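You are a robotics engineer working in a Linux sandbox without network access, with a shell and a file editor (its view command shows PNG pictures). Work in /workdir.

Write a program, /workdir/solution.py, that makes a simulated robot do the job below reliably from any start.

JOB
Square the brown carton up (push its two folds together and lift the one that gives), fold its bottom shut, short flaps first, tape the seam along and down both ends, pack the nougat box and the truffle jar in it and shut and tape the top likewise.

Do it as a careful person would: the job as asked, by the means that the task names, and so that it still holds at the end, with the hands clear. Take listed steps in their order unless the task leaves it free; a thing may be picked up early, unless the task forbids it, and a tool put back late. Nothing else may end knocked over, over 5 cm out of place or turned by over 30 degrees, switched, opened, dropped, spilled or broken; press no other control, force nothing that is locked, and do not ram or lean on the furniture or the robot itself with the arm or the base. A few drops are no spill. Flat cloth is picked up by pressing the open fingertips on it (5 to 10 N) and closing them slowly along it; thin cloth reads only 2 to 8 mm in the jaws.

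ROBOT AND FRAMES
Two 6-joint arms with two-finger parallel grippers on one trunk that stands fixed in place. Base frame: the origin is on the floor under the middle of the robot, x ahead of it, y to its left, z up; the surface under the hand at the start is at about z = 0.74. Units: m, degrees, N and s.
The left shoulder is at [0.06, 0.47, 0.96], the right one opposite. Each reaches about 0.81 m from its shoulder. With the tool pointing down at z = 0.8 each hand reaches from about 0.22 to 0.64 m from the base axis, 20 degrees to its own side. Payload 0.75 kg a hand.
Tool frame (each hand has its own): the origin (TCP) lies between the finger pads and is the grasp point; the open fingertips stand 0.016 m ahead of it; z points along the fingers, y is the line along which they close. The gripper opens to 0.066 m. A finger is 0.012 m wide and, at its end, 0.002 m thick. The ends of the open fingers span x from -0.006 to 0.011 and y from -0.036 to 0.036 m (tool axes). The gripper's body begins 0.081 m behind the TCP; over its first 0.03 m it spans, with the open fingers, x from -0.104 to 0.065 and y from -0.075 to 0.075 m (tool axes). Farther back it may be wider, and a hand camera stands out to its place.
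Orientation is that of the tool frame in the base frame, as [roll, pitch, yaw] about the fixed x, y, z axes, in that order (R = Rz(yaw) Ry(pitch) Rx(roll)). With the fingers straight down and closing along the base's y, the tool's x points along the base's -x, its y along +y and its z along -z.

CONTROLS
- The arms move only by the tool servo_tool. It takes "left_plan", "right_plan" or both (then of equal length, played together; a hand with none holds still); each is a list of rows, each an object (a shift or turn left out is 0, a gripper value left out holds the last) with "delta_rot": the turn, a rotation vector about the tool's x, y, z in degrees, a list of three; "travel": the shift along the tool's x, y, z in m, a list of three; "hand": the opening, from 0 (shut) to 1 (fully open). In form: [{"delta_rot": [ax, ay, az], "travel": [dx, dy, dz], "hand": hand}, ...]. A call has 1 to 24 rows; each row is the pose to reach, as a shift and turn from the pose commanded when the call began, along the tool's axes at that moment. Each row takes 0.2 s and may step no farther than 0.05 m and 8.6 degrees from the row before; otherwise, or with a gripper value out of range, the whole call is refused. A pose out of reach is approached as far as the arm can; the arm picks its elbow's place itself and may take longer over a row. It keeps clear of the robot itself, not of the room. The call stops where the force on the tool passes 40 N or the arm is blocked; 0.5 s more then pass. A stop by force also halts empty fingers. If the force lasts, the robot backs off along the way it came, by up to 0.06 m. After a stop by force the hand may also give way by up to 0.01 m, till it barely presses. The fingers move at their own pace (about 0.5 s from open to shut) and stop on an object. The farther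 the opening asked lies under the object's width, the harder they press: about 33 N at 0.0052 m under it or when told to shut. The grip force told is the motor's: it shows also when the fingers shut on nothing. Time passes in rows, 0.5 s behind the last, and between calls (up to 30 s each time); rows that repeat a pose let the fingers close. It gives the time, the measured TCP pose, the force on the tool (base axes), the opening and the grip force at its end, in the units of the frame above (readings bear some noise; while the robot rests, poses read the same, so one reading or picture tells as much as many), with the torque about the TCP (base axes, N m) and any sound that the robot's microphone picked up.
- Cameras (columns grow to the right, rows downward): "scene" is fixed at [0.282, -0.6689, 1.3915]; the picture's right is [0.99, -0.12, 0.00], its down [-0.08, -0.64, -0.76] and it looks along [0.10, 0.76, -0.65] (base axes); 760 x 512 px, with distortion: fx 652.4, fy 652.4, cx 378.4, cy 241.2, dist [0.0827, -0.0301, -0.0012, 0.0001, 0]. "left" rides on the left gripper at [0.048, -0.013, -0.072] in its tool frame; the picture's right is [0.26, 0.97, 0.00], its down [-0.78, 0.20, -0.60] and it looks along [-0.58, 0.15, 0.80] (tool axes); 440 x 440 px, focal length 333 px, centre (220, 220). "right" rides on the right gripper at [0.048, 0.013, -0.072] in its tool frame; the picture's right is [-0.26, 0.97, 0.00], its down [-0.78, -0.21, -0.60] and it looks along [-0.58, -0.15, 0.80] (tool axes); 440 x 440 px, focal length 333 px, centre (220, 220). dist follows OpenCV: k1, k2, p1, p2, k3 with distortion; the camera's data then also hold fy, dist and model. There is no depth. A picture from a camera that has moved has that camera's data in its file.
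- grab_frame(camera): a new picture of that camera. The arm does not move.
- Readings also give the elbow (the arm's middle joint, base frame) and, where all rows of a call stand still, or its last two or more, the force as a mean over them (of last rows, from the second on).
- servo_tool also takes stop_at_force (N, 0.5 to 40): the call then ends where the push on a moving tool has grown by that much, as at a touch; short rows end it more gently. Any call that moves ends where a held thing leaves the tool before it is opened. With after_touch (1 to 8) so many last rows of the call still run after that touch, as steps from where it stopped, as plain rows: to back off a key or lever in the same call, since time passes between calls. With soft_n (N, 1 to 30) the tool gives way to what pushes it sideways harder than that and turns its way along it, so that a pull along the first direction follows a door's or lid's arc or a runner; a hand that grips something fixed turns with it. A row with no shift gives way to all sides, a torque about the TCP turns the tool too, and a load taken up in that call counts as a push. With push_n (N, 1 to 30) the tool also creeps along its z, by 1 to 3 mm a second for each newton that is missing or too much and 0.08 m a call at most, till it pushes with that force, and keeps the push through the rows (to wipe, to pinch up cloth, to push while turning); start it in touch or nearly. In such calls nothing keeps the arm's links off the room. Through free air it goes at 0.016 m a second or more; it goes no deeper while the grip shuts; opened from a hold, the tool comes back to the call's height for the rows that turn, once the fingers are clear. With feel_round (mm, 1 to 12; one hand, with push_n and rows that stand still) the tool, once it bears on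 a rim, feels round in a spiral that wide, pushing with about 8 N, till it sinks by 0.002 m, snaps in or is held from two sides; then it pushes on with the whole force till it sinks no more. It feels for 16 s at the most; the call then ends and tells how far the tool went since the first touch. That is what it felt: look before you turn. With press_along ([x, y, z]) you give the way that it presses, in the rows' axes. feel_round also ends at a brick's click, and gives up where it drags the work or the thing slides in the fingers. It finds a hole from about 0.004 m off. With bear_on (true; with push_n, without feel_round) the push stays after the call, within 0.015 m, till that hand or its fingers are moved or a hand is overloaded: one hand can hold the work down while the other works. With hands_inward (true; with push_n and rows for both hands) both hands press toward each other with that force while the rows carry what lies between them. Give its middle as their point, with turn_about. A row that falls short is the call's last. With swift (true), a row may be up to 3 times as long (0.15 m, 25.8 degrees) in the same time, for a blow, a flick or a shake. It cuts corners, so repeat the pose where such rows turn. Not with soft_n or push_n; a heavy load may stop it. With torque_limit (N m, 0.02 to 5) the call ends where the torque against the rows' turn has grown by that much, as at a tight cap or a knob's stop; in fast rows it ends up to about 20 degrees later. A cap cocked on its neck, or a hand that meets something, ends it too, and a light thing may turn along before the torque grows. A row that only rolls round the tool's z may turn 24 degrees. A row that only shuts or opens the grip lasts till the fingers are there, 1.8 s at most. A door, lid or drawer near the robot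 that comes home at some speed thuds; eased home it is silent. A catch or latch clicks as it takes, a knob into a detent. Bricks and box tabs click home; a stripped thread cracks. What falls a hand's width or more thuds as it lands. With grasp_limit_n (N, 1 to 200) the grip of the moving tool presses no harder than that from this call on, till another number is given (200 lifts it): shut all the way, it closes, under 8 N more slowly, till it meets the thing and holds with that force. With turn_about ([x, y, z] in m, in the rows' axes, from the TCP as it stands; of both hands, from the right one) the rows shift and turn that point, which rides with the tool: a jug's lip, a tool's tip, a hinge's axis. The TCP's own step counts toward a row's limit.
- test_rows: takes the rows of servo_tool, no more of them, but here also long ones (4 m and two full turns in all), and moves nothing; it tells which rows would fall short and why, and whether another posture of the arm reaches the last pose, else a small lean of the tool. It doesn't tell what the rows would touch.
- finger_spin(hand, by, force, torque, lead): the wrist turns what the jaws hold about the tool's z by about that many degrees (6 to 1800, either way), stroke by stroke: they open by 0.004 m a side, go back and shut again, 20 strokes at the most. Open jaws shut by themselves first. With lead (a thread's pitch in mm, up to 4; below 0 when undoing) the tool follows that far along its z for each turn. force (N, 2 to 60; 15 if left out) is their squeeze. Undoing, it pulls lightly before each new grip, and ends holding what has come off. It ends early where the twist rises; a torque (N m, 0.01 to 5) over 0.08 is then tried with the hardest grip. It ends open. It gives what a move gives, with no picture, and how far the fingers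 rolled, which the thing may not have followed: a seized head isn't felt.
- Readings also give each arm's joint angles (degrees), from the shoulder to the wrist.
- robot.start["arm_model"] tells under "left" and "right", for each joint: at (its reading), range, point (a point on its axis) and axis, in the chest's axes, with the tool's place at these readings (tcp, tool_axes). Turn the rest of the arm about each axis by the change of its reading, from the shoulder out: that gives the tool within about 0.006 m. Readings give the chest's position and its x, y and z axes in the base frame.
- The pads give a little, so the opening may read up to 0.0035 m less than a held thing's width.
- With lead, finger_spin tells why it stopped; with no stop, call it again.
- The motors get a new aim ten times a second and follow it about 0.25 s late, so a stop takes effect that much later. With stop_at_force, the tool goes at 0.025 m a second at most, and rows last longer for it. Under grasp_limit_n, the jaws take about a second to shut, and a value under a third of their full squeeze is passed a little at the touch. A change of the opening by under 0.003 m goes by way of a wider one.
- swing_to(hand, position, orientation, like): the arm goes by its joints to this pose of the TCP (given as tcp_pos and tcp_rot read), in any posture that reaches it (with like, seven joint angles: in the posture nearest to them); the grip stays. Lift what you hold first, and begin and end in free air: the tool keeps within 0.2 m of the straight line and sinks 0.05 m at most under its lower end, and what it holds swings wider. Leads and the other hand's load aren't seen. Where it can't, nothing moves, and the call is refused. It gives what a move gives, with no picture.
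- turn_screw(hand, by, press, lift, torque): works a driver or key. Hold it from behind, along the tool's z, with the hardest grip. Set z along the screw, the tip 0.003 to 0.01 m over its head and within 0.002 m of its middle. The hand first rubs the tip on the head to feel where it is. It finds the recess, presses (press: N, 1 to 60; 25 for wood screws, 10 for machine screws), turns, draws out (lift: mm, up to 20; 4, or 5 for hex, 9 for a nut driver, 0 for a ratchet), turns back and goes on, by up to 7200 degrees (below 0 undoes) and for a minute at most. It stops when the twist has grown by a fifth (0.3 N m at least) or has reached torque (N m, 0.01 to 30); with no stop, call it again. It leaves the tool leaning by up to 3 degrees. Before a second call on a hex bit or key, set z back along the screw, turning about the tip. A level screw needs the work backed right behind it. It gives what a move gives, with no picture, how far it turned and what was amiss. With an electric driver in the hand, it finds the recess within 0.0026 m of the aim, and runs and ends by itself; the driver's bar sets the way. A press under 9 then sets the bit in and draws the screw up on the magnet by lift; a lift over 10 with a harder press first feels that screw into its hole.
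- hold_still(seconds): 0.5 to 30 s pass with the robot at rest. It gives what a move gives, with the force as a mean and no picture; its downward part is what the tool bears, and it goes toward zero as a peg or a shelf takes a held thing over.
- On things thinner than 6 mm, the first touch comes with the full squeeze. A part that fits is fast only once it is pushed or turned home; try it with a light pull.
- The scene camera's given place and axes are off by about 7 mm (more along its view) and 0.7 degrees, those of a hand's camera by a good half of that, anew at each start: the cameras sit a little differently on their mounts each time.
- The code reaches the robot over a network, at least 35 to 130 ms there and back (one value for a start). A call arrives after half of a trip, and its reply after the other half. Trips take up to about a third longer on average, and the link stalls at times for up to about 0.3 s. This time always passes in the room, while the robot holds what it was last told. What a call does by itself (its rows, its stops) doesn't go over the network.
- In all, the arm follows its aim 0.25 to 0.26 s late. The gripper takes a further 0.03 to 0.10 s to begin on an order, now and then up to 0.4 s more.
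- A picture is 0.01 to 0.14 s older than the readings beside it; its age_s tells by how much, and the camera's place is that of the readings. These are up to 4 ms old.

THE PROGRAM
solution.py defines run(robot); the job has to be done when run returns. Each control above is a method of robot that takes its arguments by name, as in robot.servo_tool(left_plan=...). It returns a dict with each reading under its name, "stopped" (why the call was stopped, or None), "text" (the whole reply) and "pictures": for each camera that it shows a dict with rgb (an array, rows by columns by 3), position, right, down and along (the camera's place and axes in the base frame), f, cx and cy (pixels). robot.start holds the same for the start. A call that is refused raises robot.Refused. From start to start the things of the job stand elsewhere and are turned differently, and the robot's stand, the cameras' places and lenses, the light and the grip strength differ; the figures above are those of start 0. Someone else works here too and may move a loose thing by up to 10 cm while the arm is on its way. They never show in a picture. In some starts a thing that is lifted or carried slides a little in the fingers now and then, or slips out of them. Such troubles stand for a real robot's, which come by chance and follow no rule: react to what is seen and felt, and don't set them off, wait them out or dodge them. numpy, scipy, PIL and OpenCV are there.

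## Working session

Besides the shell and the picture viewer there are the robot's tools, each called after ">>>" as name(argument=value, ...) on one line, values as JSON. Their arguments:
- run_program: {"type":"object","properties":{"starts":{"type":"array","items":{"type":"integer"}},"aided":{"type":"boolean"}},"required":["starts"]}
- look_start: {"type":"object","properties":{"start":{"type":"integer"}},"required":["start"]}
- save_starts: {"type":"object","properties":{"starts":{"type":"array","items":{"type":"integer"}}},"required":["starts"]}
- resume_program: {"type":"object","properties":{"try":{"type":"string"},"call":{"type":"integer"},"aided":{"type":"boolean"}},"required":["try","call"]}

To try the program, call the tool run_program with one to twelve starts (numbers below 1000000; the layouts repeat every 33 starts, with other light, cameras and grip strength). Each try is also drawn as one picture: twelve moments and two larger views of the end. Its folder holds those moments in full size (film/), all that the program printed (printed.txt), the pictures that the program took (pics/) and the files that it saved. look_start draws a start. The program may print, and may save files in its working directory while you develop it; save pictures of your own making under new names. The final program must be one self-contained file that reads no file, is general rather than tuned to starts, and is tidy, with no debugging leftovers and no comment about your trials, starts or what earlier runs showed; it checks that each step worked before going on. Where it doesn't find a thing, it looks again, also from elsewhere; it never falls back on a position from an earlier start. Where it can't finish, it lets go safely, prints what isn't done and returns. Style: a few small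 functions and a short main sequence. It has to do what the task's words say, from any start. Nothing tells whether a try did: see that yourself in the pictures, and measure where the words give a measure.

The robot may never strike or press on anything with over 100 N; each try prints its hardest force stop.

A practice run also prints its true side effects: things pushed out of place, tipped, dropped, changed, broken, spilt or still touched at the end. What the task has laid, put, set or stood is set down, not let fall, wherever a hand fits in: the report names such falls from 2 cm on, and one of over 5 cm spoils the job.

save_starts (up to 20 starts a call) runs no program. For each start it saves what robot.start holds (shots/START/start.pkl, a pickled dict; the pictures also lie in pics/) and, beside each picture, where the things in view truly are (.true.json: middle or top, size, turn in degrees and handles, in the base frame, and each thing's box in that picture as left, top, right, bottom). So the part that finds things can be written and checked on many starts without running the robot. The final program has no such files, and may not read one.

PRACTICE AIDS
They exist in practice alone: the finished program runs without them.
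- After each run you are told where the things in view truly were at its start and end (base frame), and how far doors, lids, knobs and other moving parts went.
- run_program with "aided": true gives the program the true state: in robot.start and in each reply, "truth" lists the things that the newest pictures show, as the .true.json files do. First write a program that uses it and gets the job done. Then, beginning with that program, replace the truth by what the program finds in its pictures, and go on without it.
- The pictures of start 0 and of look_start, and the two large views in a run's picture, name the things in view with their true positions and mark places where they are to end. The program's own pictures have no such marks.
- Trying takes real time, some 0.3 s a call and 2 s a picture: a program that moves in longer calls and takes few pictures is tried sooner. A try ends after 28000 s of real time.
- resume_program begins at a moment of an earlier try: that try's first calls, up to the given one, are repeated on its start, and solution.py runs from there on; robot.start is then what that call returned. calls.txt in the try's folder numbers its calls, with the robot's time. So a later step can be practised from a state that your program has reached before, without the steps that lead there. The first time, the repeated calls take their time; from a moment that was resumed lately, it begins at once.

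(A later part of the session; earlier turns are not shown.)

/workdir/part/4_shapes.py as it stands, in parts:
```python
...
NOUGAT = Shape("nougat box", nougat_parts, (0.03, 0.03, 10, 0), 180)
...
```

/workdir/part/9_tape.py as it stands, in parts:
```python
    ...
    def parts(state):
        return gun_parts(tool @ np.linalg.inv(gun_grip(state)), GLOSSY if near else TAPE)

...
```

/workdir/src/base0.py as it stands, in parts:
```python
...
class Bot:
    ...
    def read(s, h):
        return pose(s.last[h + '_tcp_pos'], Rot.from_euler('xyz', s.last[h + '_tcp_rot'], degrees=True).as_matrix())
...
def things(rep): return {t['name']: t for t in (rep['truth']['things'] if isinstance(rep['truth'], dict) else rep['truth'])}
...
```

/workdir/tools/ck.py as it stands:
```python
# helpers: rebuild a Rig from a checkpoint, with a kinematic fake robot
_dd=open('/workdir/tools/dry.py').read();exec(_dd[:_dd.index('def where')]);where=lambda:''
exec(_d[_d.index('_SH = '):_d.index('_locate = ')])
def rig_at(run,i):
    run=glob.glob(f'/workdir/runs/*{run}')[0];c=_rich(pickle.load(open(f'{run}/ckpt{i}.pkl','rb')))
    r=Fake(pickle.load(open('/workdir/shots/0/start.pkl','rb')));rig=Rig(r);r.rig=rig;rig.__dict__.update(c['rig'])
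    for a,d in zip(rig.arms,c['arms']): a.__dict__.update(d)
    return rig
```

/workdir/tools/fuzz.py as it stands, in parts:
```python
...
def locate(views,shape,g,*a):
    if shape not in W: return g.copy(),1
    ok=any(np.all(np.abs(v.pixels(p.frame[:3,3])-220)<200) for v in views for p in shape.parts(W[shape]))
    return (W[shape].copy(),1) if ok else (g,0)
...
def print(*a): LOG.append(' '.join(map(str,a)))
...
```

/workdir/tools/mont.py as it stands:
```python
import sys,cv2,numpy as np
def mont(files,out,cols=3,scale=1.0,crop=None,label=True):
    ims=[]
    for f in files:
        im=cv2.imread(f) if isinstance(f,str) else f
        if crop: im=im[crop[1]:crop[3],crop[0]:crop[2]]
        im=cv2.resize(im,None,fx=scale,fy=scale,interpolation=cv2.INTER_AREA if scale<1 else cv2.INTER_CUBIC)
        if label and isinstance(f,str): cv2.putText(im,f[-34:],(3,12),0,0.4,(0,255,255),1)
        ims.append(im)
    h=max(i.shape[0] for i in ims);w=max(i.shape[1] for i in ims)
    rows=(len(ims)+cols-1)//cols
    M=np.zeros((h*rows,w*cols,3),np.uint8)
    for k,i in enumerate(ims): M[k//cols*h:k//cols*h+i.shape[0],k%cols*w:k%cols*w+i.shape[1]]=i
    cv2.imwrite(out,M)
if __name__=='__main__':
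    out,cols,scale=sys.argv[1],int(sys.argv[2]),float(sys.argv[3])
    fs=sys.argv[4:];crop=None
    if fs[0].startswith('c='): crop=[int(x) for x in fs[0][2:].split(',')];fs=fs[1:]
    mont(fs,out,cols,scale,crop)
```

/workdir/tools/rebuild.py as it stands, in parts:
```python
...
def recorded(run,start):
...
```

View /workdir/runs/079_start135/film.png

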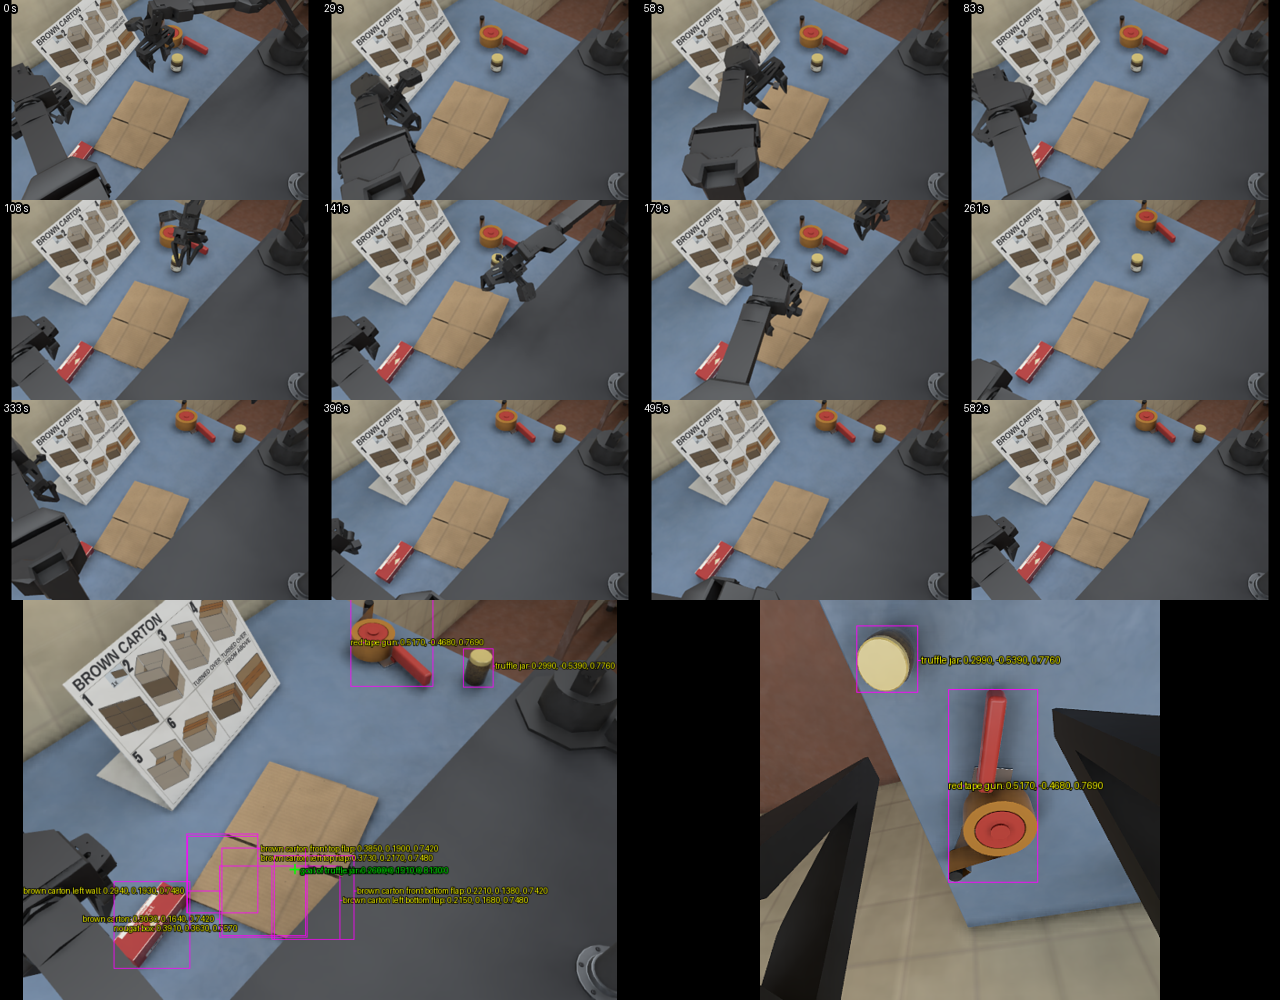

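```bash
cd /workdir && cat part/7_items.py && ls runs/079_start135/pics | tr '\n' ' ' | sed 's/[0-9]*_[a-z]*.json //g' && cat tools/rebuild.py
```

```text
# ---------------------------------------------------------------- taking and setting down

# Where a thing is gripped, its width there, its weight, and balls that fill it.
Grip = namedtuple("Grip", "point width weight balls")
GRIPS = {NOUGAT: Grip(0.027 * Z, 0.05, 1.5, [[x, 0, 0.02, 0.028] for x in (0, -0.045, 0.045)]),
         JAR: Grip(0.056 * Z, 0.05, 1.5, [[0, 0, 0.03, 0.035]]),
         GUN: Grip(np.array([-0.19, 0.034, 0.029]), 0.022, 3,
                   [[-0.11, 0.055, 0.029, 0.06], [-0.01, 0.01, 0.029, 0.03]]),
         TIPPED_GUN: Grip(np.array([-0.21, 0, 0.035]), 0.034, 3, [])}


def arm_for(rig, shape):
    return rig.left if rig.things[shape][1] > 0 else rig.right


def grips_from_above(shape, tilt):
    """The tool's poses on a thing, in the thing's frame on the table."""
    return [pose(GRIPS[shape].point, rot(Z, turn) @ lean(X, tilt))
            for turn in range(0, 360, max(shape.period, 45))]


def close_on(rig, arm, shape, grip):
    rig.grip([arm], OPEN)
    rig.travel(arm, on_table(rig.things[shape], 0.06) @ grip)
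    recheck(rig, shape, [arm])
    rig.move({arm: [on_table(rig.things[shape], height) @ grip for height in (0.04, 0)]}, 0.06)
    rig.grip([arm], 0)
    if abs(arm.gap - GRIPS[shape].width) > 0.006:
        raise Trouble(f"the fingers missed the {shape.name}")


def carry(arm, shape, origin, grip):
    balls = np.array(GRIPS[shape].balls)
    balls[:, :3] = at(np.linalg.inv(grip), balls[:, :3])
    arm.hold((shape, origin, grip), GRIPS[shape].weight, balls)


def lift(rig, arm, shape, grip, height):
    carry(arm, shape, rig.things.pop(shape), grip)
    rig.move({arm: [moved(arm.goal, height * Z)]}, 0.08)


def set_down(rig, arm, place, T, height=0.1):
    """Lower what the hand holds onto its place, where the tool has the pose T, and let go."""
    shape = arm.held[0]
    rig.travel(arm, moved(T, height * Z))
    rig.move({arm: [moved(T, 0.01 * Z)]})
    arm.weight = 0
    rig.move({arm: [(T, -Z)]}, 0.03)
    let_go(rig, arm, shape, place, height)


def let_go(rig, arm, shape, place, height):
    arm.hold(None)
    rig.things[shape] = place
    rig.grip([arm], min(OPEN, GRIPS[shape].width + 0.011))
    rig.move({arm: [moved(arm.goal, height * Z)]})


def free_place(rig, arm, shape, turn):
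    """The nearest place on bare table where a thing is out of the way of the work."""
    now = rig.things[shape]
    others, flat = rig.parts(but=shape), flat_parts(rig.things[FLAT])

    def merit(state):
        corners = [X + Y, X - Y, Y - X, -X - Y]
        points = np.vstack([at(part.frame, corners) for part in shape.parts(state)])
        points[:, 2] = TABLE
        around = np.vstack([points + 0.02 * d for d in (X, -X, Y, -Y)])
        bare = is_table(rig, around) | (distances(around, rig.parts()) < 0.05)
        grip = at(on_table(state), GRIPS[shape].point)
        margins = [np.abs(points[:, 1] - rig.site[1]).min() - 0.38, bare.mean() - 1,
                   distances(points, flat).min() - 0.1, distances(points, others).min() - 0.08,
                   0.51 - np.linalg.norm((grip - arm.shoulder)[:2]),
                   grip[0] - (0.42 if shape == GUN else 0.31)]
        return min(margins) - 0.02 * np.linalg.norm(state[:2] - now[:2])

    grid = product(np.arange(0.24, 0.7, 0.03), arm.side * np.arange(0.33, 0.75, 0.03))
    return max([np.r_[spot, turn, now[3:]] for spot in grid] + [now] * (shape != GUN), key=merit)


def put_aside(rig, shape):
    arm = arm_for(rig, shape)
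    state = watch(rig, shape, [arm])
    place = free_place(rig, arm, shape, 0)
    if place is not state:
        far = np.linalg.norm(state[:2] - arm.shoulder[:2]) > 0.55
        grips = grips_from_above(shape, 25 if far else 0)
        _, _, first, last = rig.choose((arm, [on_table(state) @ a, on_table(place) @ b], a, b)
                                       for a, b in product(grips, grips))
        close_on(rig, arm, shape, first)
        lift(rig, arm, shape, first, 0.1)
        set_down(rig, arm, place, on_table(place) @ last)
        find(rig, shape, [arm])


def close_on_tipped_gun(rig, grip):
    """Search round the tape gun's last place for it standing on edge; gives its state."""
    arm, guess, views = rig.right, rig.things[GUN], []
    for aside in (-0.12, 0, 0.12):
        rig.travel(arm, arm.facing(middle_of(GUN.parts(guess)) + aside * Y, lean(-X, 0), 0.42))
        views += rig.look([arm])
    del rig.things[GUN]
    rig.things[TIPPED_GUN] = locate(views, TIPPED_GUN, guess, rig.parts())[0]
    try:
        find(rig, TIPPED_GUN, [arm])
        close_on(rig, arm, TIPPED_GUN, grip)
    finally:
        state, rig.things[GUN] = rig.things.pop(TIPPED_GUN), guess
    return state


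def roll_gun_flat(rig):
    """Tilt the tipped tape gun over the edge of its side plate, and ease it down."""
    arm, grip, edge = rig.right, pose(GRIPS[TIPPED_GUN].point, lean(-X, 0)), -0.027 * Y
    state = close_on_tipped_gun(rig, grip)
    rig.things[GUN] = state + rot(Z, state[2]) @ [0, -0.176, -21.4]
    rig.move({arm: [on_table(state) @ placing(edge, edge, rot(X, angle)) @ grip
                    for angle in range(9, 46, 9)]}, 0.04)
    rig.grip([arm], OPEN)
    rig.move({arm: [on_table(state, height) @ moved(grip, -0.06 * Y) for height in (0, 0.1)]}, 0.04)


def watch_gun(rig):
    """Find the tape gun; after a fall it may have to be laid flat first."""
    try:
        return watch(rig, GUN, [rig.right])
    except Trouble:
        roll_gun_flat(rig)
        return watch(rig, GUN, [rig.right])


def slide_gun(rig, place):
    arm, stages = rig.right, between([on_table(rig.things[GUN]), on_table(place)])
    grips = [pose(GRIPS[GUN].point, lean(-X, tilt) @ rot(Z, roll))
             for roll, tilt in product((0, 180), (10, 30, -10))]
    _, path, grip = rig.choose((arm, [T @ grip for T in stages], grip) for grip in grips)
    close_on(rig, arm, GUN, grip)
    rig.move({arm: [(T, Z) for T in [arm.goal] + path[1:]] + path[-1:]}, 0.05)
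    let_go(rig, arm, GUN, place, 0.1)
    if any(apart(on_table(watch(rig, GUN, [arm])), on_table(place)) > [0.03, 8]):
        raise Trouble("the tape gun did not come to its place")


def ready_gun(rig):
    state = watch(rig, GUN, [rig.right])
    if rig.gun_home is None:
        rig.gun_home = state
    rig.gun_rest = free_place(rig, rig.right, GUN, -20)
    slide_gun(rig, rig.gun_rest)


def tidy_up(rig):
    watch_gun(rig)
    slide_gun(rig, rig.gun_home)
    for arm in rig.arms:
        rig.travel(arm, arm.home)


def put_in(rig, shape, carton):
    """Set a thing into the half of the carton that is farther from its hand."""
    arm = arm_for(rig, shape)
    state = watch(rig, shape, [arm])
    aside, turn, roll = (0.027, 180, 8) if shape == NOUGAT else (0.033, 90, 0)
    spot = at(on_table(carton), -arm.side * aside * Y)
    place = np.r_[spot[:2], carton[2] + arm.side * turn, 2 * BOARD]
    grips = grips_from_above(shape, 12)
    grip = rig.choose((arm, [on_table(state) @ grip], grip) for grip in grips)[2]
    close_on(rig, arm, shape, grip)
    lift(rig, arm, shape, grip, 0.12)
    rig.travel(rig.other(arm), rig.other(arm).home)
    grip = pose(GRIPS[shape].point, rot(X, arm.side * roll) @ lean(X, 12))
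    set_down(rig, arm, place, on_table(place, 0.007 + 0.025 * sin(roll)) @ grip, 0.17)


def is_inside(state, carton):
    x, y, _ = rot(Z, -carton[2]) @ (state[:3] - carton[:3])
    return abs(x) < LENGTH / 2 and abs(y) < WIDTH / 2


def pack(rig, shape):
    carton = watch(rig, CARTON, rig.arms)
    if not is_inside(rig.things[shape], carton):
        put_in(rig, shape, carton)
    for arm in rig.arms[::-1 if shape == JAR else 1]:
        rig.travel(rig.other(arm), rig.other(arm).home)
        rig.travel(arm, arm.facing(on_table(carton)[:3, 3], lean(-arm.side * Y, -27), 0.37))
        state, score = locate(rig.look([arm]), shape, rig.things[shape])
        if score > 0.5 and is_inside(state, carton):
            rig.things[shape] = state
            return
    rig.things[shape] = rig.things[shape] * [1, 1, 1, 0]
    watch(rig, shape, rig.arms)
    raise Trouble(f"the {shape.name} is not in the carton")
000_left.png 000_right.png 000_scene.png 009_left.png 013_left.png 016_left.png 020_left.png 024_left.png 027_left.png 031_left.png 036_left.png 040_left.png 043_left.png 047_left.png 051_left.png 054_left.png 062_right.png 066_right.png 069_right.png 073_right.png 077_right.png 080_right.png 084_right.png 087_right.png 091_right.png 095_right.png 101_right.png 105_right.png 108_right.png 120_left.png 121_right.png 125_left.png 126_right.png 131_left.png 132_right.png 136_left.png 137_right.png 142_right.png 147_right.png 159_right.png 163_right.png 169_right.png 181_right.png 185_left.png 190_left.png 194_left.png 208_left.png 213_left.png 220_left.png 236_left.png 240_left.png 245_left.png 261_left.png 265_left.png 268_left.png 272_left.png 287_left.png 291_left.png 295_left.png 298_left.png 313_left.png 317_left.png 321_left.png 325_left.png # rebuild.py RUN START : calibration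 of a final-build run, from its pictures
exec(open('/workdir/tools/ck.py').read())
import json
def recorded(run,start):
    st=pickle.load(open(f'/workdir/shots/{start}/start.pkl','rb'));r=Fake(st);rig=Rig(r)
    cam=lambda d:pose(d['position'],axes(d['along'],d['right']))
    given={a.name:np.linalg.inv(a.read)@cam(st['pictures'][a.name]) for a in rig.arms}
    fs=sorted(glob.glob(f'/workdir/runs/{run}/pics/*.png'),key=lambda f:int(os.path.basename(f).split('_')[0]))[3:]
    def view(f):
        a=rig.left if 'left' in f else rig.right;d=json.load(open(f[:-3]+'json'));d['rgb']=cv2.imread(f)[:,:,::-1].copy()
        a.read=cam(d)@np.linalg.inv(given[a.name])
        if a.table_colour is None: a.table_colour=table_colour([st['pictures'][a.name]['rgb'],d['rgb']])
        return View(a,d)
    it=iter(fs);rig.look=lambda arms:[view(next(it)) for a in arms];rig.travel=lambda *a:None;rig.relax=lambda:None
    survey(rig)
    for k in('look','travel','relax'): del rig.__dict__[k]
    return rig,lambda n:view(next(f for f in fs if int(os.path.basename(f).split('_')[0])>=n))
if len(sys.argv)>2:
    rig,view=recorded(*sys.argv[1:3]);print([a.offsets for a in rig.arms],{k.name:v for k,v in rig.things.items()},rig.site)
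    rig.gun_home=rig.things[GUN];rig.gun_rest=rig.things[GUN]=free_place(rig,rig.right,GUN,-20)
    for s in(JAR,NOUGAT): rig.things[s]=free_place(rig,arm_for(rig,s),s,0)
    del rig.things[FLAT];rig.things[CARTON]=np.r_[rig.site,-29,0,90,0,51,87,51,87.];print({k.name:v for k,v in rig.things.items()})
    pickle.dump(_plain(dict(rig={k:v for k,v in rig.__dict__.items() if k not in('robot','arms','left','right')},arms=[{k:a.__dict__[k] for k in('offsets','mount','table_colour')} for a in rig.arms],
       views=[view(n) for n in(414,418,422,426,430,434,453,457,461,464,468)])),open('/workdir/rebuilt.pkl','wb'))
```

```bash
cd /workdir && python3 tools/mont.py view/a.jpg 6 0.7 $(for n in 185 190 194 208 213 220 236 240 245 261 265 268 272 287 291 295 298 325; do echo runs/079_start135/pics/${n}_left.png; done); cat part/6*.py; ls part
```

```text
# ---------------------------------------------------------------- finding and calibrating

def viewpoints(rig, arm, target, nearest=0.3):
    """Varied tool poses, in reach and in free air, from which the hand's camera sees a point."""
    farthest = 0.44 if rig.site is None else 0.6
    for R in Rotation.random(20000, rig.dice).as_matrix():
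        T = arm.facing(target, R, nearest * rig.dice.uniform(1, 1.4))
        steep = (T @ arm.mount)[2, 2] < -0.62 and T[2, 3] > TABLE + 0.19
        in_reach = steep and 0.2 < T[0, 3] < farthest and arm.ease([T]) > 12
        if in_reach and rig.room(arm, [T]).min() > 0.06:
            yield T


def with_best_flaps(views, state):
    """The carton's state with each upper flap at the angle that suits the pictures best."""
    for i in range(UPPER, len(state)):
        trials = [state] + [np.r_[state[:i], angle, state[i + 1:]] for angle in range(-90, 91, 15)]
        state = max(trials, key=lambda trial: agreement(views, carton_parts(trial))
                    - 0.004 * (trial[i] != state[i]))
    return state


def find(rig, shape, arms):
    """Where a thing is, seen from where these hands are or, failing that, from elsewhere."""
    guess = rig.things[shape]
    for stray in (0, 0.05, 0.1, 0.1, 0.15, None):
        views = rig.look(arms)
        state, score = locate(views, shape, guess, rig.parts(but=shape) * (shape != CARTON))
        if shape == CARTON and state[ROLL] == 0:
            state, score = locate(views, shape, with_best_flaps(views, state))
        if score > 0.8:
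            rig.things[shape] = state
            return state
        for arm in arms if stray is not None else ():
            target = middle_of(shape.parts(guess)) + rot(Z, rig.dice.uniform(0, 360)) @ X * stray
            rig.travel(arm, next(viewpoints(rig, arm, target), arm.home))
    raise Trouble(f"the {shape.name} is not to be seen as it should be")


def watch(rig, shape, arms):
    """Find a thing from above and from each hand's own side."""
    target = middle_of(shape.parts(rig.things[shape]))
    for arm in arms:
        poses = [arm.facing(target, lean(unit([-back, arm.side, 0]), tilt), 0.39)
                 for tilt, back in product((15, 25, 5), (0.2, 1, 5))]
        free = (T for T in poses if arm.ease([T]) > 5 and rig.room(arm, [T]).min() > 0.04)
        rig.travel(arm, next(free, arm.home))
    rig.grip(arms, OPEN)
    return find(rig, shape, arms)


def recheck(rig, shape, arms, play=0.012):
    """A last look before the hands close in, since someone may have moved the thing."""
    before, goal = on_table(rig.things[shape]), arms[0].goal
    now = on_table(find(rig, shape, arms))
    if any(apart(before, now) > [play, 12]) or arms[0].goal is not goal:
        raise Trouble(f"the {shape.name} is no longer where it was")


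def glance(rig, arms, play=0.012):
    """The same for the opened carton, which fills much of the picture from near by."""
    views, before = rig.look(arms), rig.things[CARTON]
    now = fit(views, CARTON._replace(spread=(0.03, 0.03, 10, *[0] * 7)), before)
    shifted = any(apart(on_table(before), on_table(now)) > [play, 6])
    if shifted or agreement(views, carton_parts(now)) < 0.6:
        raise Trouble("the carton is no longer where it was")


def fingertips(views):
    """The pixels of the open fingers' near corners: the tips of what is dark in every view."""
    dark = np.uint8(np.mean([view.colours == DARK for view in views], axis=0) > 0.7)
    fingers = sorted(patches(dark)[:2], key=lambda patch: patch[:, 0].mean())
    return np.array([patch[np.argmax(patch @ [inward, -1])]
                     for patch, inward in zip(fingers, (0.5, -0.5))])


def adjust(rig, views, states):
    """Fit both arms' joint offsets and camera mounts so that all views show the same carton."""
    matches = [match(view, flat_parts(state), 3) for view, state in zip(views, states)]
    tips = {arm: fingertips([view for view in views if view.arm is arm]) for arm in rig.arms}
    corners = np.array([[0.008, -0.0342, 0.016], [0.008, 0.0342, 0.016]])

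    def residuals(x):
        rig.things[FLAT] = np.r_[states[0][:3] + x[:3] * FLAT.spread[:3], 0, 0, 0]
        for arm, own in zip(rig.arms, x[3:].reshape(2, 12)):
            arm.offsets = own[:6] * [2, 1, 1, 4, 3, 5]
            arm.mount = MOUNTS[arm.name] @ pose(0.004 * own[6:9], rot(own[9:], 0.3))
        parts, errors = flat_parts(rig.things[FLAT]), []
        for view, matched in zip(views, matches):
            view.place()
            errors += [misfit(view, parts, matched),
                       (view.pixels(at(view.tool, corners)) - tips[view.arm]).ravel() / 2]
        return np.concatenate(errors)

    residuals(solve(residuals, np.zeros(27), 1.5, 7))


def calibrate(rig):
    """Picture the flat carton from many sides and learn each arm's errors; gives the views."""
    loose = FLAT._replace(spread=(0.03, 0.03, 10, 5, 5, 0.02))
    views, states, state = [], [], np.array([0.4, 0, -90, 0, 0, 0])
    for arm in rig.arms:
        rig.travel(arm, arm.facing(on_table(state)[:3, 3], lean(arm.side * Y, 0), 0.42))
        state = locate(rig.look([arm]), loose, state * [1, 1, 1, 0, 0, 0])[0]
        poses = list(islice(viewpoints(rig, arm, on_table(state)[:3, 3]), 12))
        while poses:
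            poses.sort(key=lambda T: -np.abs(arm.joints(T) - arm.joints(arm.goal)).max())
            rig.travel(arm, poses.pop())
            view, = rig.look([arm])
            seen, score = locate([view], loose, state * [1, 1, 1, 0, 0, 0])
            if score > 0.9:
                views, states, state = views + [view], states + [seen], seen
        rig.travel(arm, arm.home)
        if sum(view.arm is arm for view in views) < 8:
            raise Trouble("the flat carton is not to be seen")
    adjust(rig, views, states)
    rig.relax()
    if min(agreement([view], flat_parts(rig.things[FLAT])) for view in views) < 0.92:
        raise Trouble("the views of the flat carton disagree")
    return views


def slot_contrast(views, state):
    """The usual contrast where the dark slots between the flat carton's upper flaps should be."""
    across = at(on_table(state, 0.01), np.linspace([[-0.036, -0.09, 0], [-0.036, 0.09, 0]],
                                                   [[-0.024, -0.09, 0], [-0.024, 0.09, 0]], 13))
    lines = [cv2.remap(view.rgb, np.float32(view.pixels(across)), None, cv2.INTER_LINEAR)
             for view in views]
    return np.median(np.ptp(lines, axis=1))


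def is_table(rig, points):
    """Which of these points the first pictures show to be bare table."""
    return sum(view.colour(view.pixels(points)) == BLUE for view in rig.overview) > 0


def survey(rig):
    """Calibrate, find the four things and choose the place to work at."""
    rig.things = {}
    for arm in rig.arms:
        rig.travel(arm, arm.home)
    rig.overview = calibrate(rig)
    flat = rig.things[FLAT]
    flat[2] += max((0, 180), key=lambda turn: slot_contrast(rig.overview, flat[:3] + turn * Z))
    for x, y in ((0.36, 0.25), (0.52, 0.3), (0.5, 0.55), (0.38, 0.55)):
        for arm in rig.arms:
            target = np.array([x, arm.side * y, TABLE]) + rig.dice.uniform(-0.02, 0.02, 3)
            rig.travel(arm, arm.facing(target, lean(-X, 0), 0.42))
        rig.overview += rig.look(rig.arms)
    for shape in (GUN, NOUGAT, JAR):
        nowhere = np.zeros(len(shape.spread))
        rig.things[shape], score = locate(rig.overview, shape, nowhere, rig.parts())
        if score < 0.7:
            raise Trouble(f"the {shape.name} is not to be seen")
    choose_site(rig)


def choose_site(rig):
    """Work as near as the table's front edge allows, and keep off what stands at its back."""
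    depths = np.arange(0.15, 0.8, 0.005)
    lines = [np.linspace([x, -0.15, TABLE], [x, 0.15, TABLE], 7) for x in depths]
    free = [all(is_table(rig, line) | (distances(line, rig.parts()) < 0.02)) for line in lines]
    bounds = np.r_[0, depths[~np.array(free)], 1]
    beyond = np.searchsorted(bounds, rig.things[FLAT][0])
    front, back = bounds[beyond - 1:beyond + 1]
    rig.site = np.array([max(front + 0.09, np.clip(back - 0.19, 0.36, 0.38)), -0.02])
    leaning = pose([back, 0, TABLE], rot(Y, 30))
    rig.furniture.append(block(leaning, 0.15 * (X + Z), [0.15, 0.3, 0.17]))
1_geometry.py
2_arm.py
3_vision.py
4_shapes.py
5_motion.py
6_seeing.py
7_items.py
8_carton.py
9_tape.py
9z_main.py
```

View /workdir/view/a.jpg

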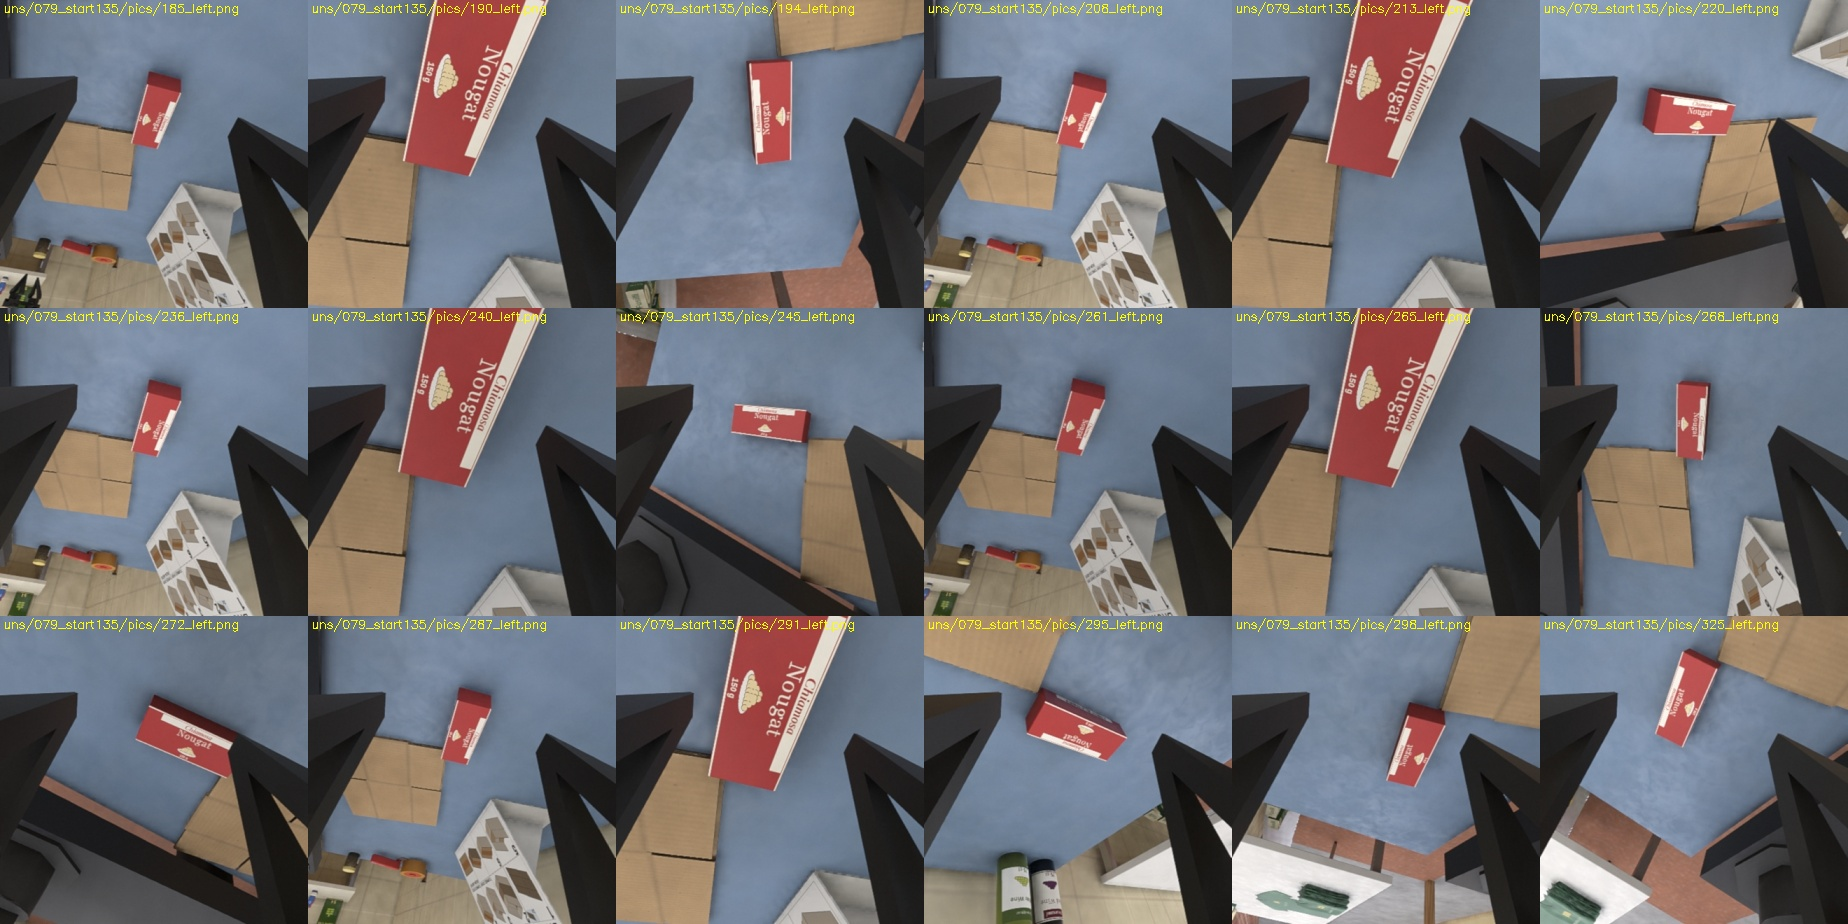

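>>> save_starts(starts=[135,136])

```text
shots/135: start.pkl, pics/000_scene.true.json, pics/000_right.true.json, pics/000_left.true.json
shots/136: start.pkl, pics/000_scene.true.json, pics/000_right.true.json, pics/000_left.true.json
```

```bash
cd /workdir && cat part/3_vision.py part/4_shapes.py tools/ck.py
```

```text
# ---------------------------------------------------------------- vision

BLUE, GREY, WALL, CARD, FLOOR, TAPE, YELLOW, RED, GREEN, DARK, GLOSSY = range(11)
TINTS = [(BLUE, 0, 0), (GREY, 0.14, 0.17), (WALL, 0.19, 0.27), (CARD, 0.3, 0.39),
         (CARD, 0.35, 0.47), (FLOOR, 0.45, 0.29), (TAPE, 0.48, 0.62), (TAPE, 0.47, 0.9),
         (YELLOW, 0.2, 0.54), (YELLOW, 0.15, 0.42), (RED, 0.75, 0.17), (RED, 1.1, 0.25),
         (GREEN, 0.05, 0.8)]  # log(red / green) and log(green / blue), taken from the table's
ALIKE = np.eye(11, dtype=bool)  # for each colour, the classes in which it may show
ALIKE[CARD, TAPE] = ALIKE[GLOSSY, [TAPE, CARD, FLOOR]] = True

# A block or a round post: its frame maps the cube from -1 to 1 onto it.
Part = namedtuple("Part", "frame colour round", defaults=[False])
# The model of a thing: its parts as a function of its state (x, y, heading and more), how far
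# each number of the state may vary, and the turn after which the thing looks the same.
Shape = namedtuple("Shape", "name parts spread period")


def table_colour(pictures):
    """The logarithm of the table's colour: the bluest large area that these pictures show."""
    logs = np.log(np.concatenate([cv2.blur(rgb, (4, 4))[::4, ::4] for rgb in pictures]) + 4.0)
    logs = logs[logs.mean(2) > np.percentile(logs.mean(2), 75) - 0.55]
    warmth = logs[:, 0] - logs[:, 2]
    return np.median(logs[warmth < np.percentile(warmth, 10) + 0.15], axis=0)


def colours_of(rgb, table):
    logs = np.log(cv2.GaussianBlur(rgb, (0, 0), 0.8) + 4.0) - table
    tints = np.array(TINTS)
    gaps = np.linalg.norm(-np.diff(logs)[:, :, None] - tints[:, 1:], axis=3)
    colours = tints[gaps.argmin(2), 0].astype(np.uint8)
    dim = np.where(np.isin(colours, (GREY, WALL)), -0.3, -1.0)
    colours[logs.max(2) < dim] = DARK
    for u, v in map(np.transpose, patches(~np.isin(colours, (BLUE, DARK)))):
        if np.mean(colours[v, u] == RED) > 0.45 and np.mean(colours[v, u] == TAPE) < 0.03:
            colours[v, u] = RED  # the print on a red thing counts as red
    return colours


class View:
    """A hand camera's picture, with the colour class of each pixel."""

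    def __init__(self, arm, picture):
        self.arm, self.motors = arm, arm.joints(arm.read)
        self.rgb = np.float32(picture["rgb"])
        self.colours = colours_of(self.rgb, arm.table_colour)
        self.focal, self.centre = picture["f"], np.array([picture["cx"], picture["cy"]]) - 0.5
        self.place()

    def place(self):
        """Work out, by the arm's present calibration, where the picture was taken."""
        self.tool = self.arm.chain(self.motors + self.arm.offsets)[0]
        self.camera = self.tool @ self.arm.mount

    def pixels(self, points):
        local = (points - self.camera[:3, 3]) @ self.camera[:3, :3]
        return self.focal * local[..., :2] / np.maximum(local[..., 2:], 0.01) + self.centre

    def rays(self, pixels):
        return (pixels - self.centre) / self.focal @ self.camera[:3, :2].T + self.camera[:3, 2]

    def on_level(self, pixels, height):
        rays, eye = self.rays(pixels), self.camera[:3, 3]
        return eye + rays * (height - eye[2]) / np.minimum(rays[..., 2:], -0.01)

    def colour(self, pixels):
        u, v = np.moveaxis(np.rint(pixels).astype(int) + 1, -1, 0)
        framed = np.pad(self.colours, 1, constant_values=DARK)
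        return framed[v.clip(0, len(framed) - 1), u.clip(0, len(framed.T) - 1)]

    def cast(self, parts, pixels):
        """Depth and colour of the nearest part behind each pixel; colour -1 where there is none."""
        depth, colour = np.full(len(pixels), np.inf), np.full(len(pixels), -1)
        for part in parts:
            inverse = np.linalg.inv(part.frame)
            eye, ray = at(inverse, self.camera[:3, 3]), self.rays(pixels) @ inverse[:3, :3].T + 1e-9
            near, far = np.sort([(-1 - eye) / ray, (1 - eye) / ray], axis=0)
            near, far = near.max(1), far.min(1)
            if part.round:
                a, b = (ray[:, :2] ** 2).sum(1), ray[:, :2] @ eye[:2]
                root = np.sqrt(np.maximum(b * b - a * (eye[:2] @ eye[:2] - 1), 0))
                near, far = np.maximum(near, (-b - root) / a), np.minimum(far, (root - b) / a)
            hit = (0 < near) & (near < far) & (near < depth)
            depth[hit], colour[hit] = near[hit], part.colour
        return depth, colour


def rim(part, eye):
    """Points on a part's edges and the edges' directions there, in its own frame."""
    steps = np.linspace(-0.9, 0.9, 10)
    if part.round:
        ring = np.array([[cos(a), sin(a), 0] for a in range(0, 360, 10)])
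        eye = at(np.linalg.inv(part.frame), eye) * [1, 1, 0]
        graze = np.degrees(np.arccos(min(1, 1 / np.linalg.norm(eye))))
        pairs = [(p + end * Z, np.cross(Z, p)) for p in ring for end in (-1, 1)]
        pairs += [(rot(Z, a) @ unit(eye) + s * Z, Z) for a in (-graze, graze) for s in steps]
    else:
        pairs = [(np.roll([s, a, b], i), np.roll(X, i))
                 for i in range(3) if np.linalg.norm(part.frame[:3, i]) > 0.004
                 for s, a, b in product(steps, (-1, 1), (-1, 1))]
    return np.array(pairs).swapaxes(0, 1)


def outline(view, parts):
    """Where the model's colour should end in a view: part, point on it, pixel, outward normal."""
    rims = [rim(part, view.camera[:3, 3]) for part in parts]
    index = np.repeat(np.arange(len(parts)), [len(r[0]) for r in rims])
    local, along = np.concatenate(rims, axis=1)
    points = on_parts(parts, index, local)
    pixels = view.pixels(points)
    normal = (view.pixels(on_parts(parts, index, local + 0.01 * along)) - pixels)[:, ::-1] * [1, -1]
    normal /= np.linalg.norm(normal, axis=1)[:, None] + 1e-9
    own = np.array([part.colour for part in parts])[index]
    same = [view.cast(parts, pixels + step * normal)[1] == own for step in (-4, -0.3, 0.3, 4)]
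    normal[same[2]] *= -1
    depth = (points - view.camera[:3, 3]) @ view.camera[:3, 2]
    seen = (depth > 0.02) & (view.cast(parts, pixels)[0] > depth - 0.003)
    keep = seen & (same[0] == same[1]) & (same[1] != same[2]) & (same[2] == same[3])
    return index[keep], local[keep], pixels[keep], normal[keep]


def on_parts(parts, index, local):
    frames = np.array([part.frame for part in parts])[index]
    return np.einsum("nij,nj->ni", frames[:, :3, :3], local) + frames[:, :3, 3]


def match(view, parts, reach):
    """The outline, each pixel moved by up to reach onto the edge that the picture shows."""
    index, local, pixels, normal = outline(view, parts)
    steps = np.arange(-reach - 4, reach + 5)
    colours = view.colour(pixels[:, None] + steps[:, None] * normal[:, None])
    inside = ALIKE[np.array([part.colour for part in parts])[index, None], colours]
    outside = ~inside & (colours != DARK)
    edges = inside[:, 1:-7] & inside[:, 2:-6] & inside[:, 3:-5] & ~inside[:, 4:-4]
    edges &= outside[:, 7:-1] & outside[:, 8:]
    nearest = np.where(edges, np.abs(steps[4:-4]), np.inf).argmin(1)
    keep = edges.any(1)
    pixels = pixels + (steps[4:-4][nearest, None] - 0.5) * normal
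    index, local, pixels, normal = index[keep], local[keep], pixels[keep], normal[keep]
    if keep.any():
        line = np.float32(pixels[:, None] + np.linspace(-3, 3, 13)[:, None] * normal[:, None])
        rgb = cv2.remap(view.rgb, line[..., 0], line[..., 1], cv2.INTER_LINEAR)
        rgb -= rgb[:, -1:]
        share = (rgb * rgb[:, :1]).sum(2) / ((rgb[:, :1] ** 2).sum(2) + 1)
        pixels = pixels + (share.clip(0, 1).sum(1)[:, None] - 6.5) / 2 * normal
    return index, local, pixels, normal


def misfit(view, parts, matches):
    index, local, pixels, normal = matches
    return ((view.pixels(on_parts(parts, index, local)) - pixels) * normal).sum(1)


def solve(residuals, x, noise, rounds):
    """Least squares that heeds outliers little; each unknown is expected within 1 of 0."""
    for _ in range(rounds):
        r = residuals(x)
        slopes = np.array([(residuals(x + 1e-3 * e) - r) / 1e-3 for e in np.eye(len(x))])
        weighted = slopes / (max(noise, 2 * np.median(np.abs(np.r_[r, 0]))) ** 2 + r ** 2)
        x = x - np.linalg.solve(weighted @ slopes.T + np.eye(len(x)), weighted @ r + x)
    return x


def fit(views, shape, guess, reaches=(24, 12, 6, 3)):
    """The state near a guess in which the shape's outline lies best on the pictures' edges."""
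    spread = np.array(shape.spread, float)
    free = np.diag(spread)[spread > 0]
    change = np.zeros(len(free))
    for reach in reaches:
        matches = [match(view, shape.parts(guess + change @ free), reach) for view in views]

        def residuals(trial):
            parts = shape.parts(guess + trial @ free)
            return np.concatenate([misfit(v, parts, m) for v, m in zip(views, matches)])

        change = solve(residuals, change, reach / 4, 2)
    return guess + change @ free


def agreement(views, parts):
    """How well the parts' area and that of their colours overlap in the pictures, from 0 to 1."""
    both = either = 0
    for view in views:
        grid = np.mgrid[1:len(view.colours.T):3, 1:len(view.colours):3].T
        shown = view.colour(grid)
        hues = [part.colour for part in parts if part.colour != DARK]
        model = np.isin(view.cast(parts, grid.reshape(-1, 2))[1].reshape(shown.shape), hues)
        near = cv2.dilate(np.uint8(model), np.ones((13, 13))) > 0
        alike = ALIKE[hues].any(0)[shown]
        both += (model & alike).sum()
        missed = model & ~alike & (shown != DARK)
        either += (near & alike).sum() + np.where(shown == BLUE, 1, 0.5)[missed].sum()
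    return both / (either + 3)


def patches(mask):
    """The pixels of each of a mask's patches, the largest first."""
    mask = cv2.morphologyEx(np.uint8(mask), cv2.MORPH_OPEN, np.ones((3, 3)))
    _, labels, stats, _ = cv2.connectedComponentsWithStats(mask)
    areas = stats[1:, cv2.CC_STAT_AREA]
    return [np.argwhere(labels == i + 1)[:, ::-1] for i in np.argsort(-areas) if areas[i] > 200]


def locate(views, shape, guess, others=()):
    """A thing's state and its agreement; failing the guess, each patch of its colour is tried."""
    def score(state, views=views):
        parts = shape.parts(state)
        x, y, z = middle_of(parts)
        vacant = np.all(distances([[x, y, z]], others) > 0.015)
        return vacant and 0.15 < x < 0.8 and abs(y) < 0.8 and agreement(views, parts)

    def onto(view, patch, turn):
        parts = shape.parts(np.r_[0, 0, guess[2] + turn, guess[3:]])
        middle = at(parts[0].frame, Z) if parts[0].round else middle_of(parts)
        spot = view.on_level(patch.mean(0), middle[2]) - middle
        trial = np.r_[spot[:2], guess[2] + turn, guess[3:]]
        return score(trial, [view]), list(trial)

    state = fit(views, shape, guess)
    if score(state) < 0.91:
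        turns = range(-shape.period // 2, shape.period // 2, 10)
        colour = shape.parts(guess)[0].colour
        trials = sorted(max(onto(view, patch, turn) for turn in turns)
                        for view in views for patch in patches(view.colours == colour)[:3])
        rivals = [fit(views, shape, fit(views, shape, np.array(trial), (60, 40)))
                  for merit, trial in trials[-3:] if merit]
        state = max([state] + rivals, key=lambda trial: score(trial) + 0.03 * (trial is state))
    return state, score(state)


# ---------------------------------------------------------------- the things

LENGTH, WIDTH, FLAP, BOARD = 0.2, 0.14, 0.071, 0.003
ROLL, CORNER, LOWER, UPPER = 3, 4, 5, 6  # places in the carton's state; four flaps from UPPER on
# middle, direction along it, outward normal, half length and half height, in the carton's frame
Wall = namedtuple("Wall", "middle along out length height")


def block(T, centre, half, colour=DARK, round=False):
    return Part(T @ pose(centre, np.diag(half)), colour, round)


def distances(points, parts):
    """How far each point is from the nearest of the parts."""
    nearest = np.inf
    for part in parts:
        local = np.abs(at(np.linalg.inv(part.frame), points))
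        if part.round:
            local[:, 0], local[:, 1] = np.hypot(local[:, 0], local[:, 1]), 0
        beyond = np.maximum(local - 1, 0) * np.linalg.norm(part.frame[:3, :3], axis=0)
        nearest = np.minimum(nearest, np.linalg.norm(beyond, axis=1))
    return nearest


def middle_of(parts):
    return np.mean([part.frame[:3, 3] for part in parts], axis=0)


def on_table(state, height=0, R=np.eye(3)):
    return pose([state[0], state[1], TABLE + height], rot(Z, state[2]) @ R)


def walls(corner):
    """The four walls at this corner angle, a long one first. The carton's x is along its seam."""
    across = WIDTH / 2 * rot(Z, corner) @ X
    posts = [a * LENGTH / 2 * X + b * across for a, b in ((-1, -1), (1, -1), (1, 1), (-1, 1))]
    result = []
    for a, b, height in zip(posts, posts[1:] + posts[:1], (0.0505, 0.047) * 2):
        along = unit(b - a)
        out = along[[1, 0, 2]] * [1, -1, 0]
        result.append(Wall((a + b + BOARD * out) / 2, along, out, (b - a) @ along / 2, height))
    return result


def panels(T, corner, lower=0, upper=(0, 0, 0, 0)):
    """The carton's walls and flaps. A flap's angle is 0 when straight and 90 when shut."""
    parts = []
    for wall, fold in zip(walls(corner), upper):
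        W = T @ pose(wall.middle, np.column_stack([wall.along, -wall.out, Z]))
        parts.append(block(W, 0, [wall.length, BOARD / 2, wall.height], CARD))
        for end, angle in ((1, fold), (-1, lower)):
            hinge = W @ pose(end * wall.height * Z, rot(X, -end * angle))
            half = [wall.length - BOARD, BOARD / 2, FLAP / 2]
            parts.append(block(hinge, end * FLAP / 2 * Z, half, CARD))
    return parts


def flat_parts(state):
    """The state ends with a tilt and a rise that take up an uncalibrated camera's error."""
    return panels(on_table(state, 0.006 + state[5], rot([*state[3:5], 0]) @ rot(X, 90)), 2.4)


def carton_pose(state, pitch=0):
    """The carton's middle and axes as it rests on the table."""
    R = rot(Y, pitch) @ rot(X, state[ROLL])
    heights = [part.frame[2] for part in
               panels(pose(0, R), state[CORNER], state[LOWER], state[UPPER:].clip(0))]
    return on_table(state, max(np.abs(row[:3]).sum() - row[3] for row in heights), R)


def carton_parts(state):
    return panels(carton_pose(state), state[CORNER], state[LOWER], state[UPPER:])


def nougat_parts(state):
    """The state ends with the height of what it stands on."""
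    return [block(on_table(state, state[3]), 0.017 * Z, [0.065, 0.025, 0.017], RED)]


def jar_parts(state):
    """The state ends with the height of what it stands on."""
    T = on_table(state, state[3])
    return [block(T, 0.066 * Z, [0.0235, 0.0235, 0.006], YELLOW, True),
            block(T, 0.027 * Z, [0.026, 0.026, 0.027], DARK, True)]


def gun_parts(T, tape=GLOSSY):
    """Hub, roll, handle, roller and the tape to it. The origin is in the roller; x is forward."""
    return [block(T, [-0.104, 0.06, 0], [0.038, 0.038, 0.025], RED, True),
            block(T, [-0.104, 0.06, 0], [0.055, 0.055, 0.024], tape, True),
            block(T, [-0.2285, 0.034, 0], [0.066, 0.0105, 0.0135], RED),
            block(T, 0, [0.012, 0.012, 0.024], tape, True),
            block(T @ pose([-0.0335, 0.0415, 0], rot(Z, -63.5)), 0, [0.048, 0.0005, 0.024], tape)]


def tipped_gun_parts(state):
    """The gun standing on its roll and the end of its handle, its side plate hiding some of it."""
    T = on_table(state, 0.149, rot(Y, -21.4) @ rot(X, -90))
    plate = block(T @ pose([-0.1, 0.04, -0.027], rot(Z, -12)), 0, [0.075, 0.032, 0.001])
    return gun_parts(T, TAPE)[::-1] + [plate]


FLAT = Shape("flat carton", flat_parts, (0.03, 0.03, 10, 0, 0, 0), 180)
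CARTON = Shape("carton", carton_parts, (0.03, 0.03, 10, 0, 4, 0, 8, 8, 8, 8), 180)
NOUGAT = Shape("nougat box", nougat_parts, (0.03, 0.03, 10, 0), 180)
JAR = Shape("truffle jar", jar_parts, (0.03, 0.03, 0, 0), 20)
GUN = Shape("tape gun", lambda state: gun_parts(on_table(state, 0.029)), (0.03, 0.03, 10), 360)
TIPPED_GUN = GUN._replace(parts=tipped_gun_parts)
# helpers: rebuild a Rig from a checkpoint, with a kinematic fake robot
_dd=open('/workdir/tools/dry.py').read();exec(_dd[:_dd.index('def where')]);where=lambda:''
exec(_d[_d.index('_SH = '):_d.index('_locate = ')])
def rig_at(run,i):
    run=glob.glob(f'/workdir/runs/*{run}')[0];c=_rich(pickle.load(open(f'{run}/ckpt{i}.pkl','rb')))
    r=Fake(pickle.load(open('/workdir/shots/0/start.pkl','rb')));rig=Rig(r);r.rig=rig;rig.__dict__.update(c['rig'])
    for a,d in zip(rig.arms,c['arms']): a.__dict__.update(d)
    return rig
```

```bash
cd /workdir && cat > /tmp/t135.py <<'E'
import sys;sys.argv=sys.argv[:1]
exec(open('/workdir/tools/rebuild.py').read())
rig,view=recorded('079_start135',135)
pal=np.array([[200,120,60],[150,150,150],[180,210,220],[60,110,160],[80,90,170],[0,140,255],[80,230,240],[0,0,230],[0,200,0],[0,0,0],[255,0,255]],np.uint8)
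out=[]
for n in (185,190,194,213,240,265,268,291,295):
    v=view(n);s,sc=locate([v],NOUGAT,rig.things[NOUGAT],rig.parts(but=NOUGAT));print(n,s.round(3),sc)
    out.append(np.vstack([np.uint8(v.rgb[:,:,::-1]),pal[v.colours]]))
cv2.imwrite('/workdir/view/a.jpg',cv2.resize(np.hstack(out),None,fx=.48,fy=.48,interpolation=cv2.INTER_AREA))
E
OMP_NUM_THREADS=1 python3 /tmp/t135.py
```

```text
185 [  0.396   0.364 -76.437   0.   ] 0.8212058212058212
190 [  0.397   0.365 -78.578   0.   ] 0.7778130959949142
194 [  0.394   0.363 -78.159   0.   ] 0.9792490118577075
213 [  0.397   0.365 -78.507   0.   ] 0.7776210625293841
240 [  0.397   0.365 -78.521   0.   ] 0.7825818406423718
265 [  0.397   0.365 -78.586   0.   ] 0.7804953084140901
268 [  0.394   0.364 -82.123   0.   ] 0.7477876106194691
291 [  0.397   0.365 -78.47    0.   ] 0.7812297734627832
295 [  0.394   0.363 -79.437   0.   ] 0.7997580157289776
```

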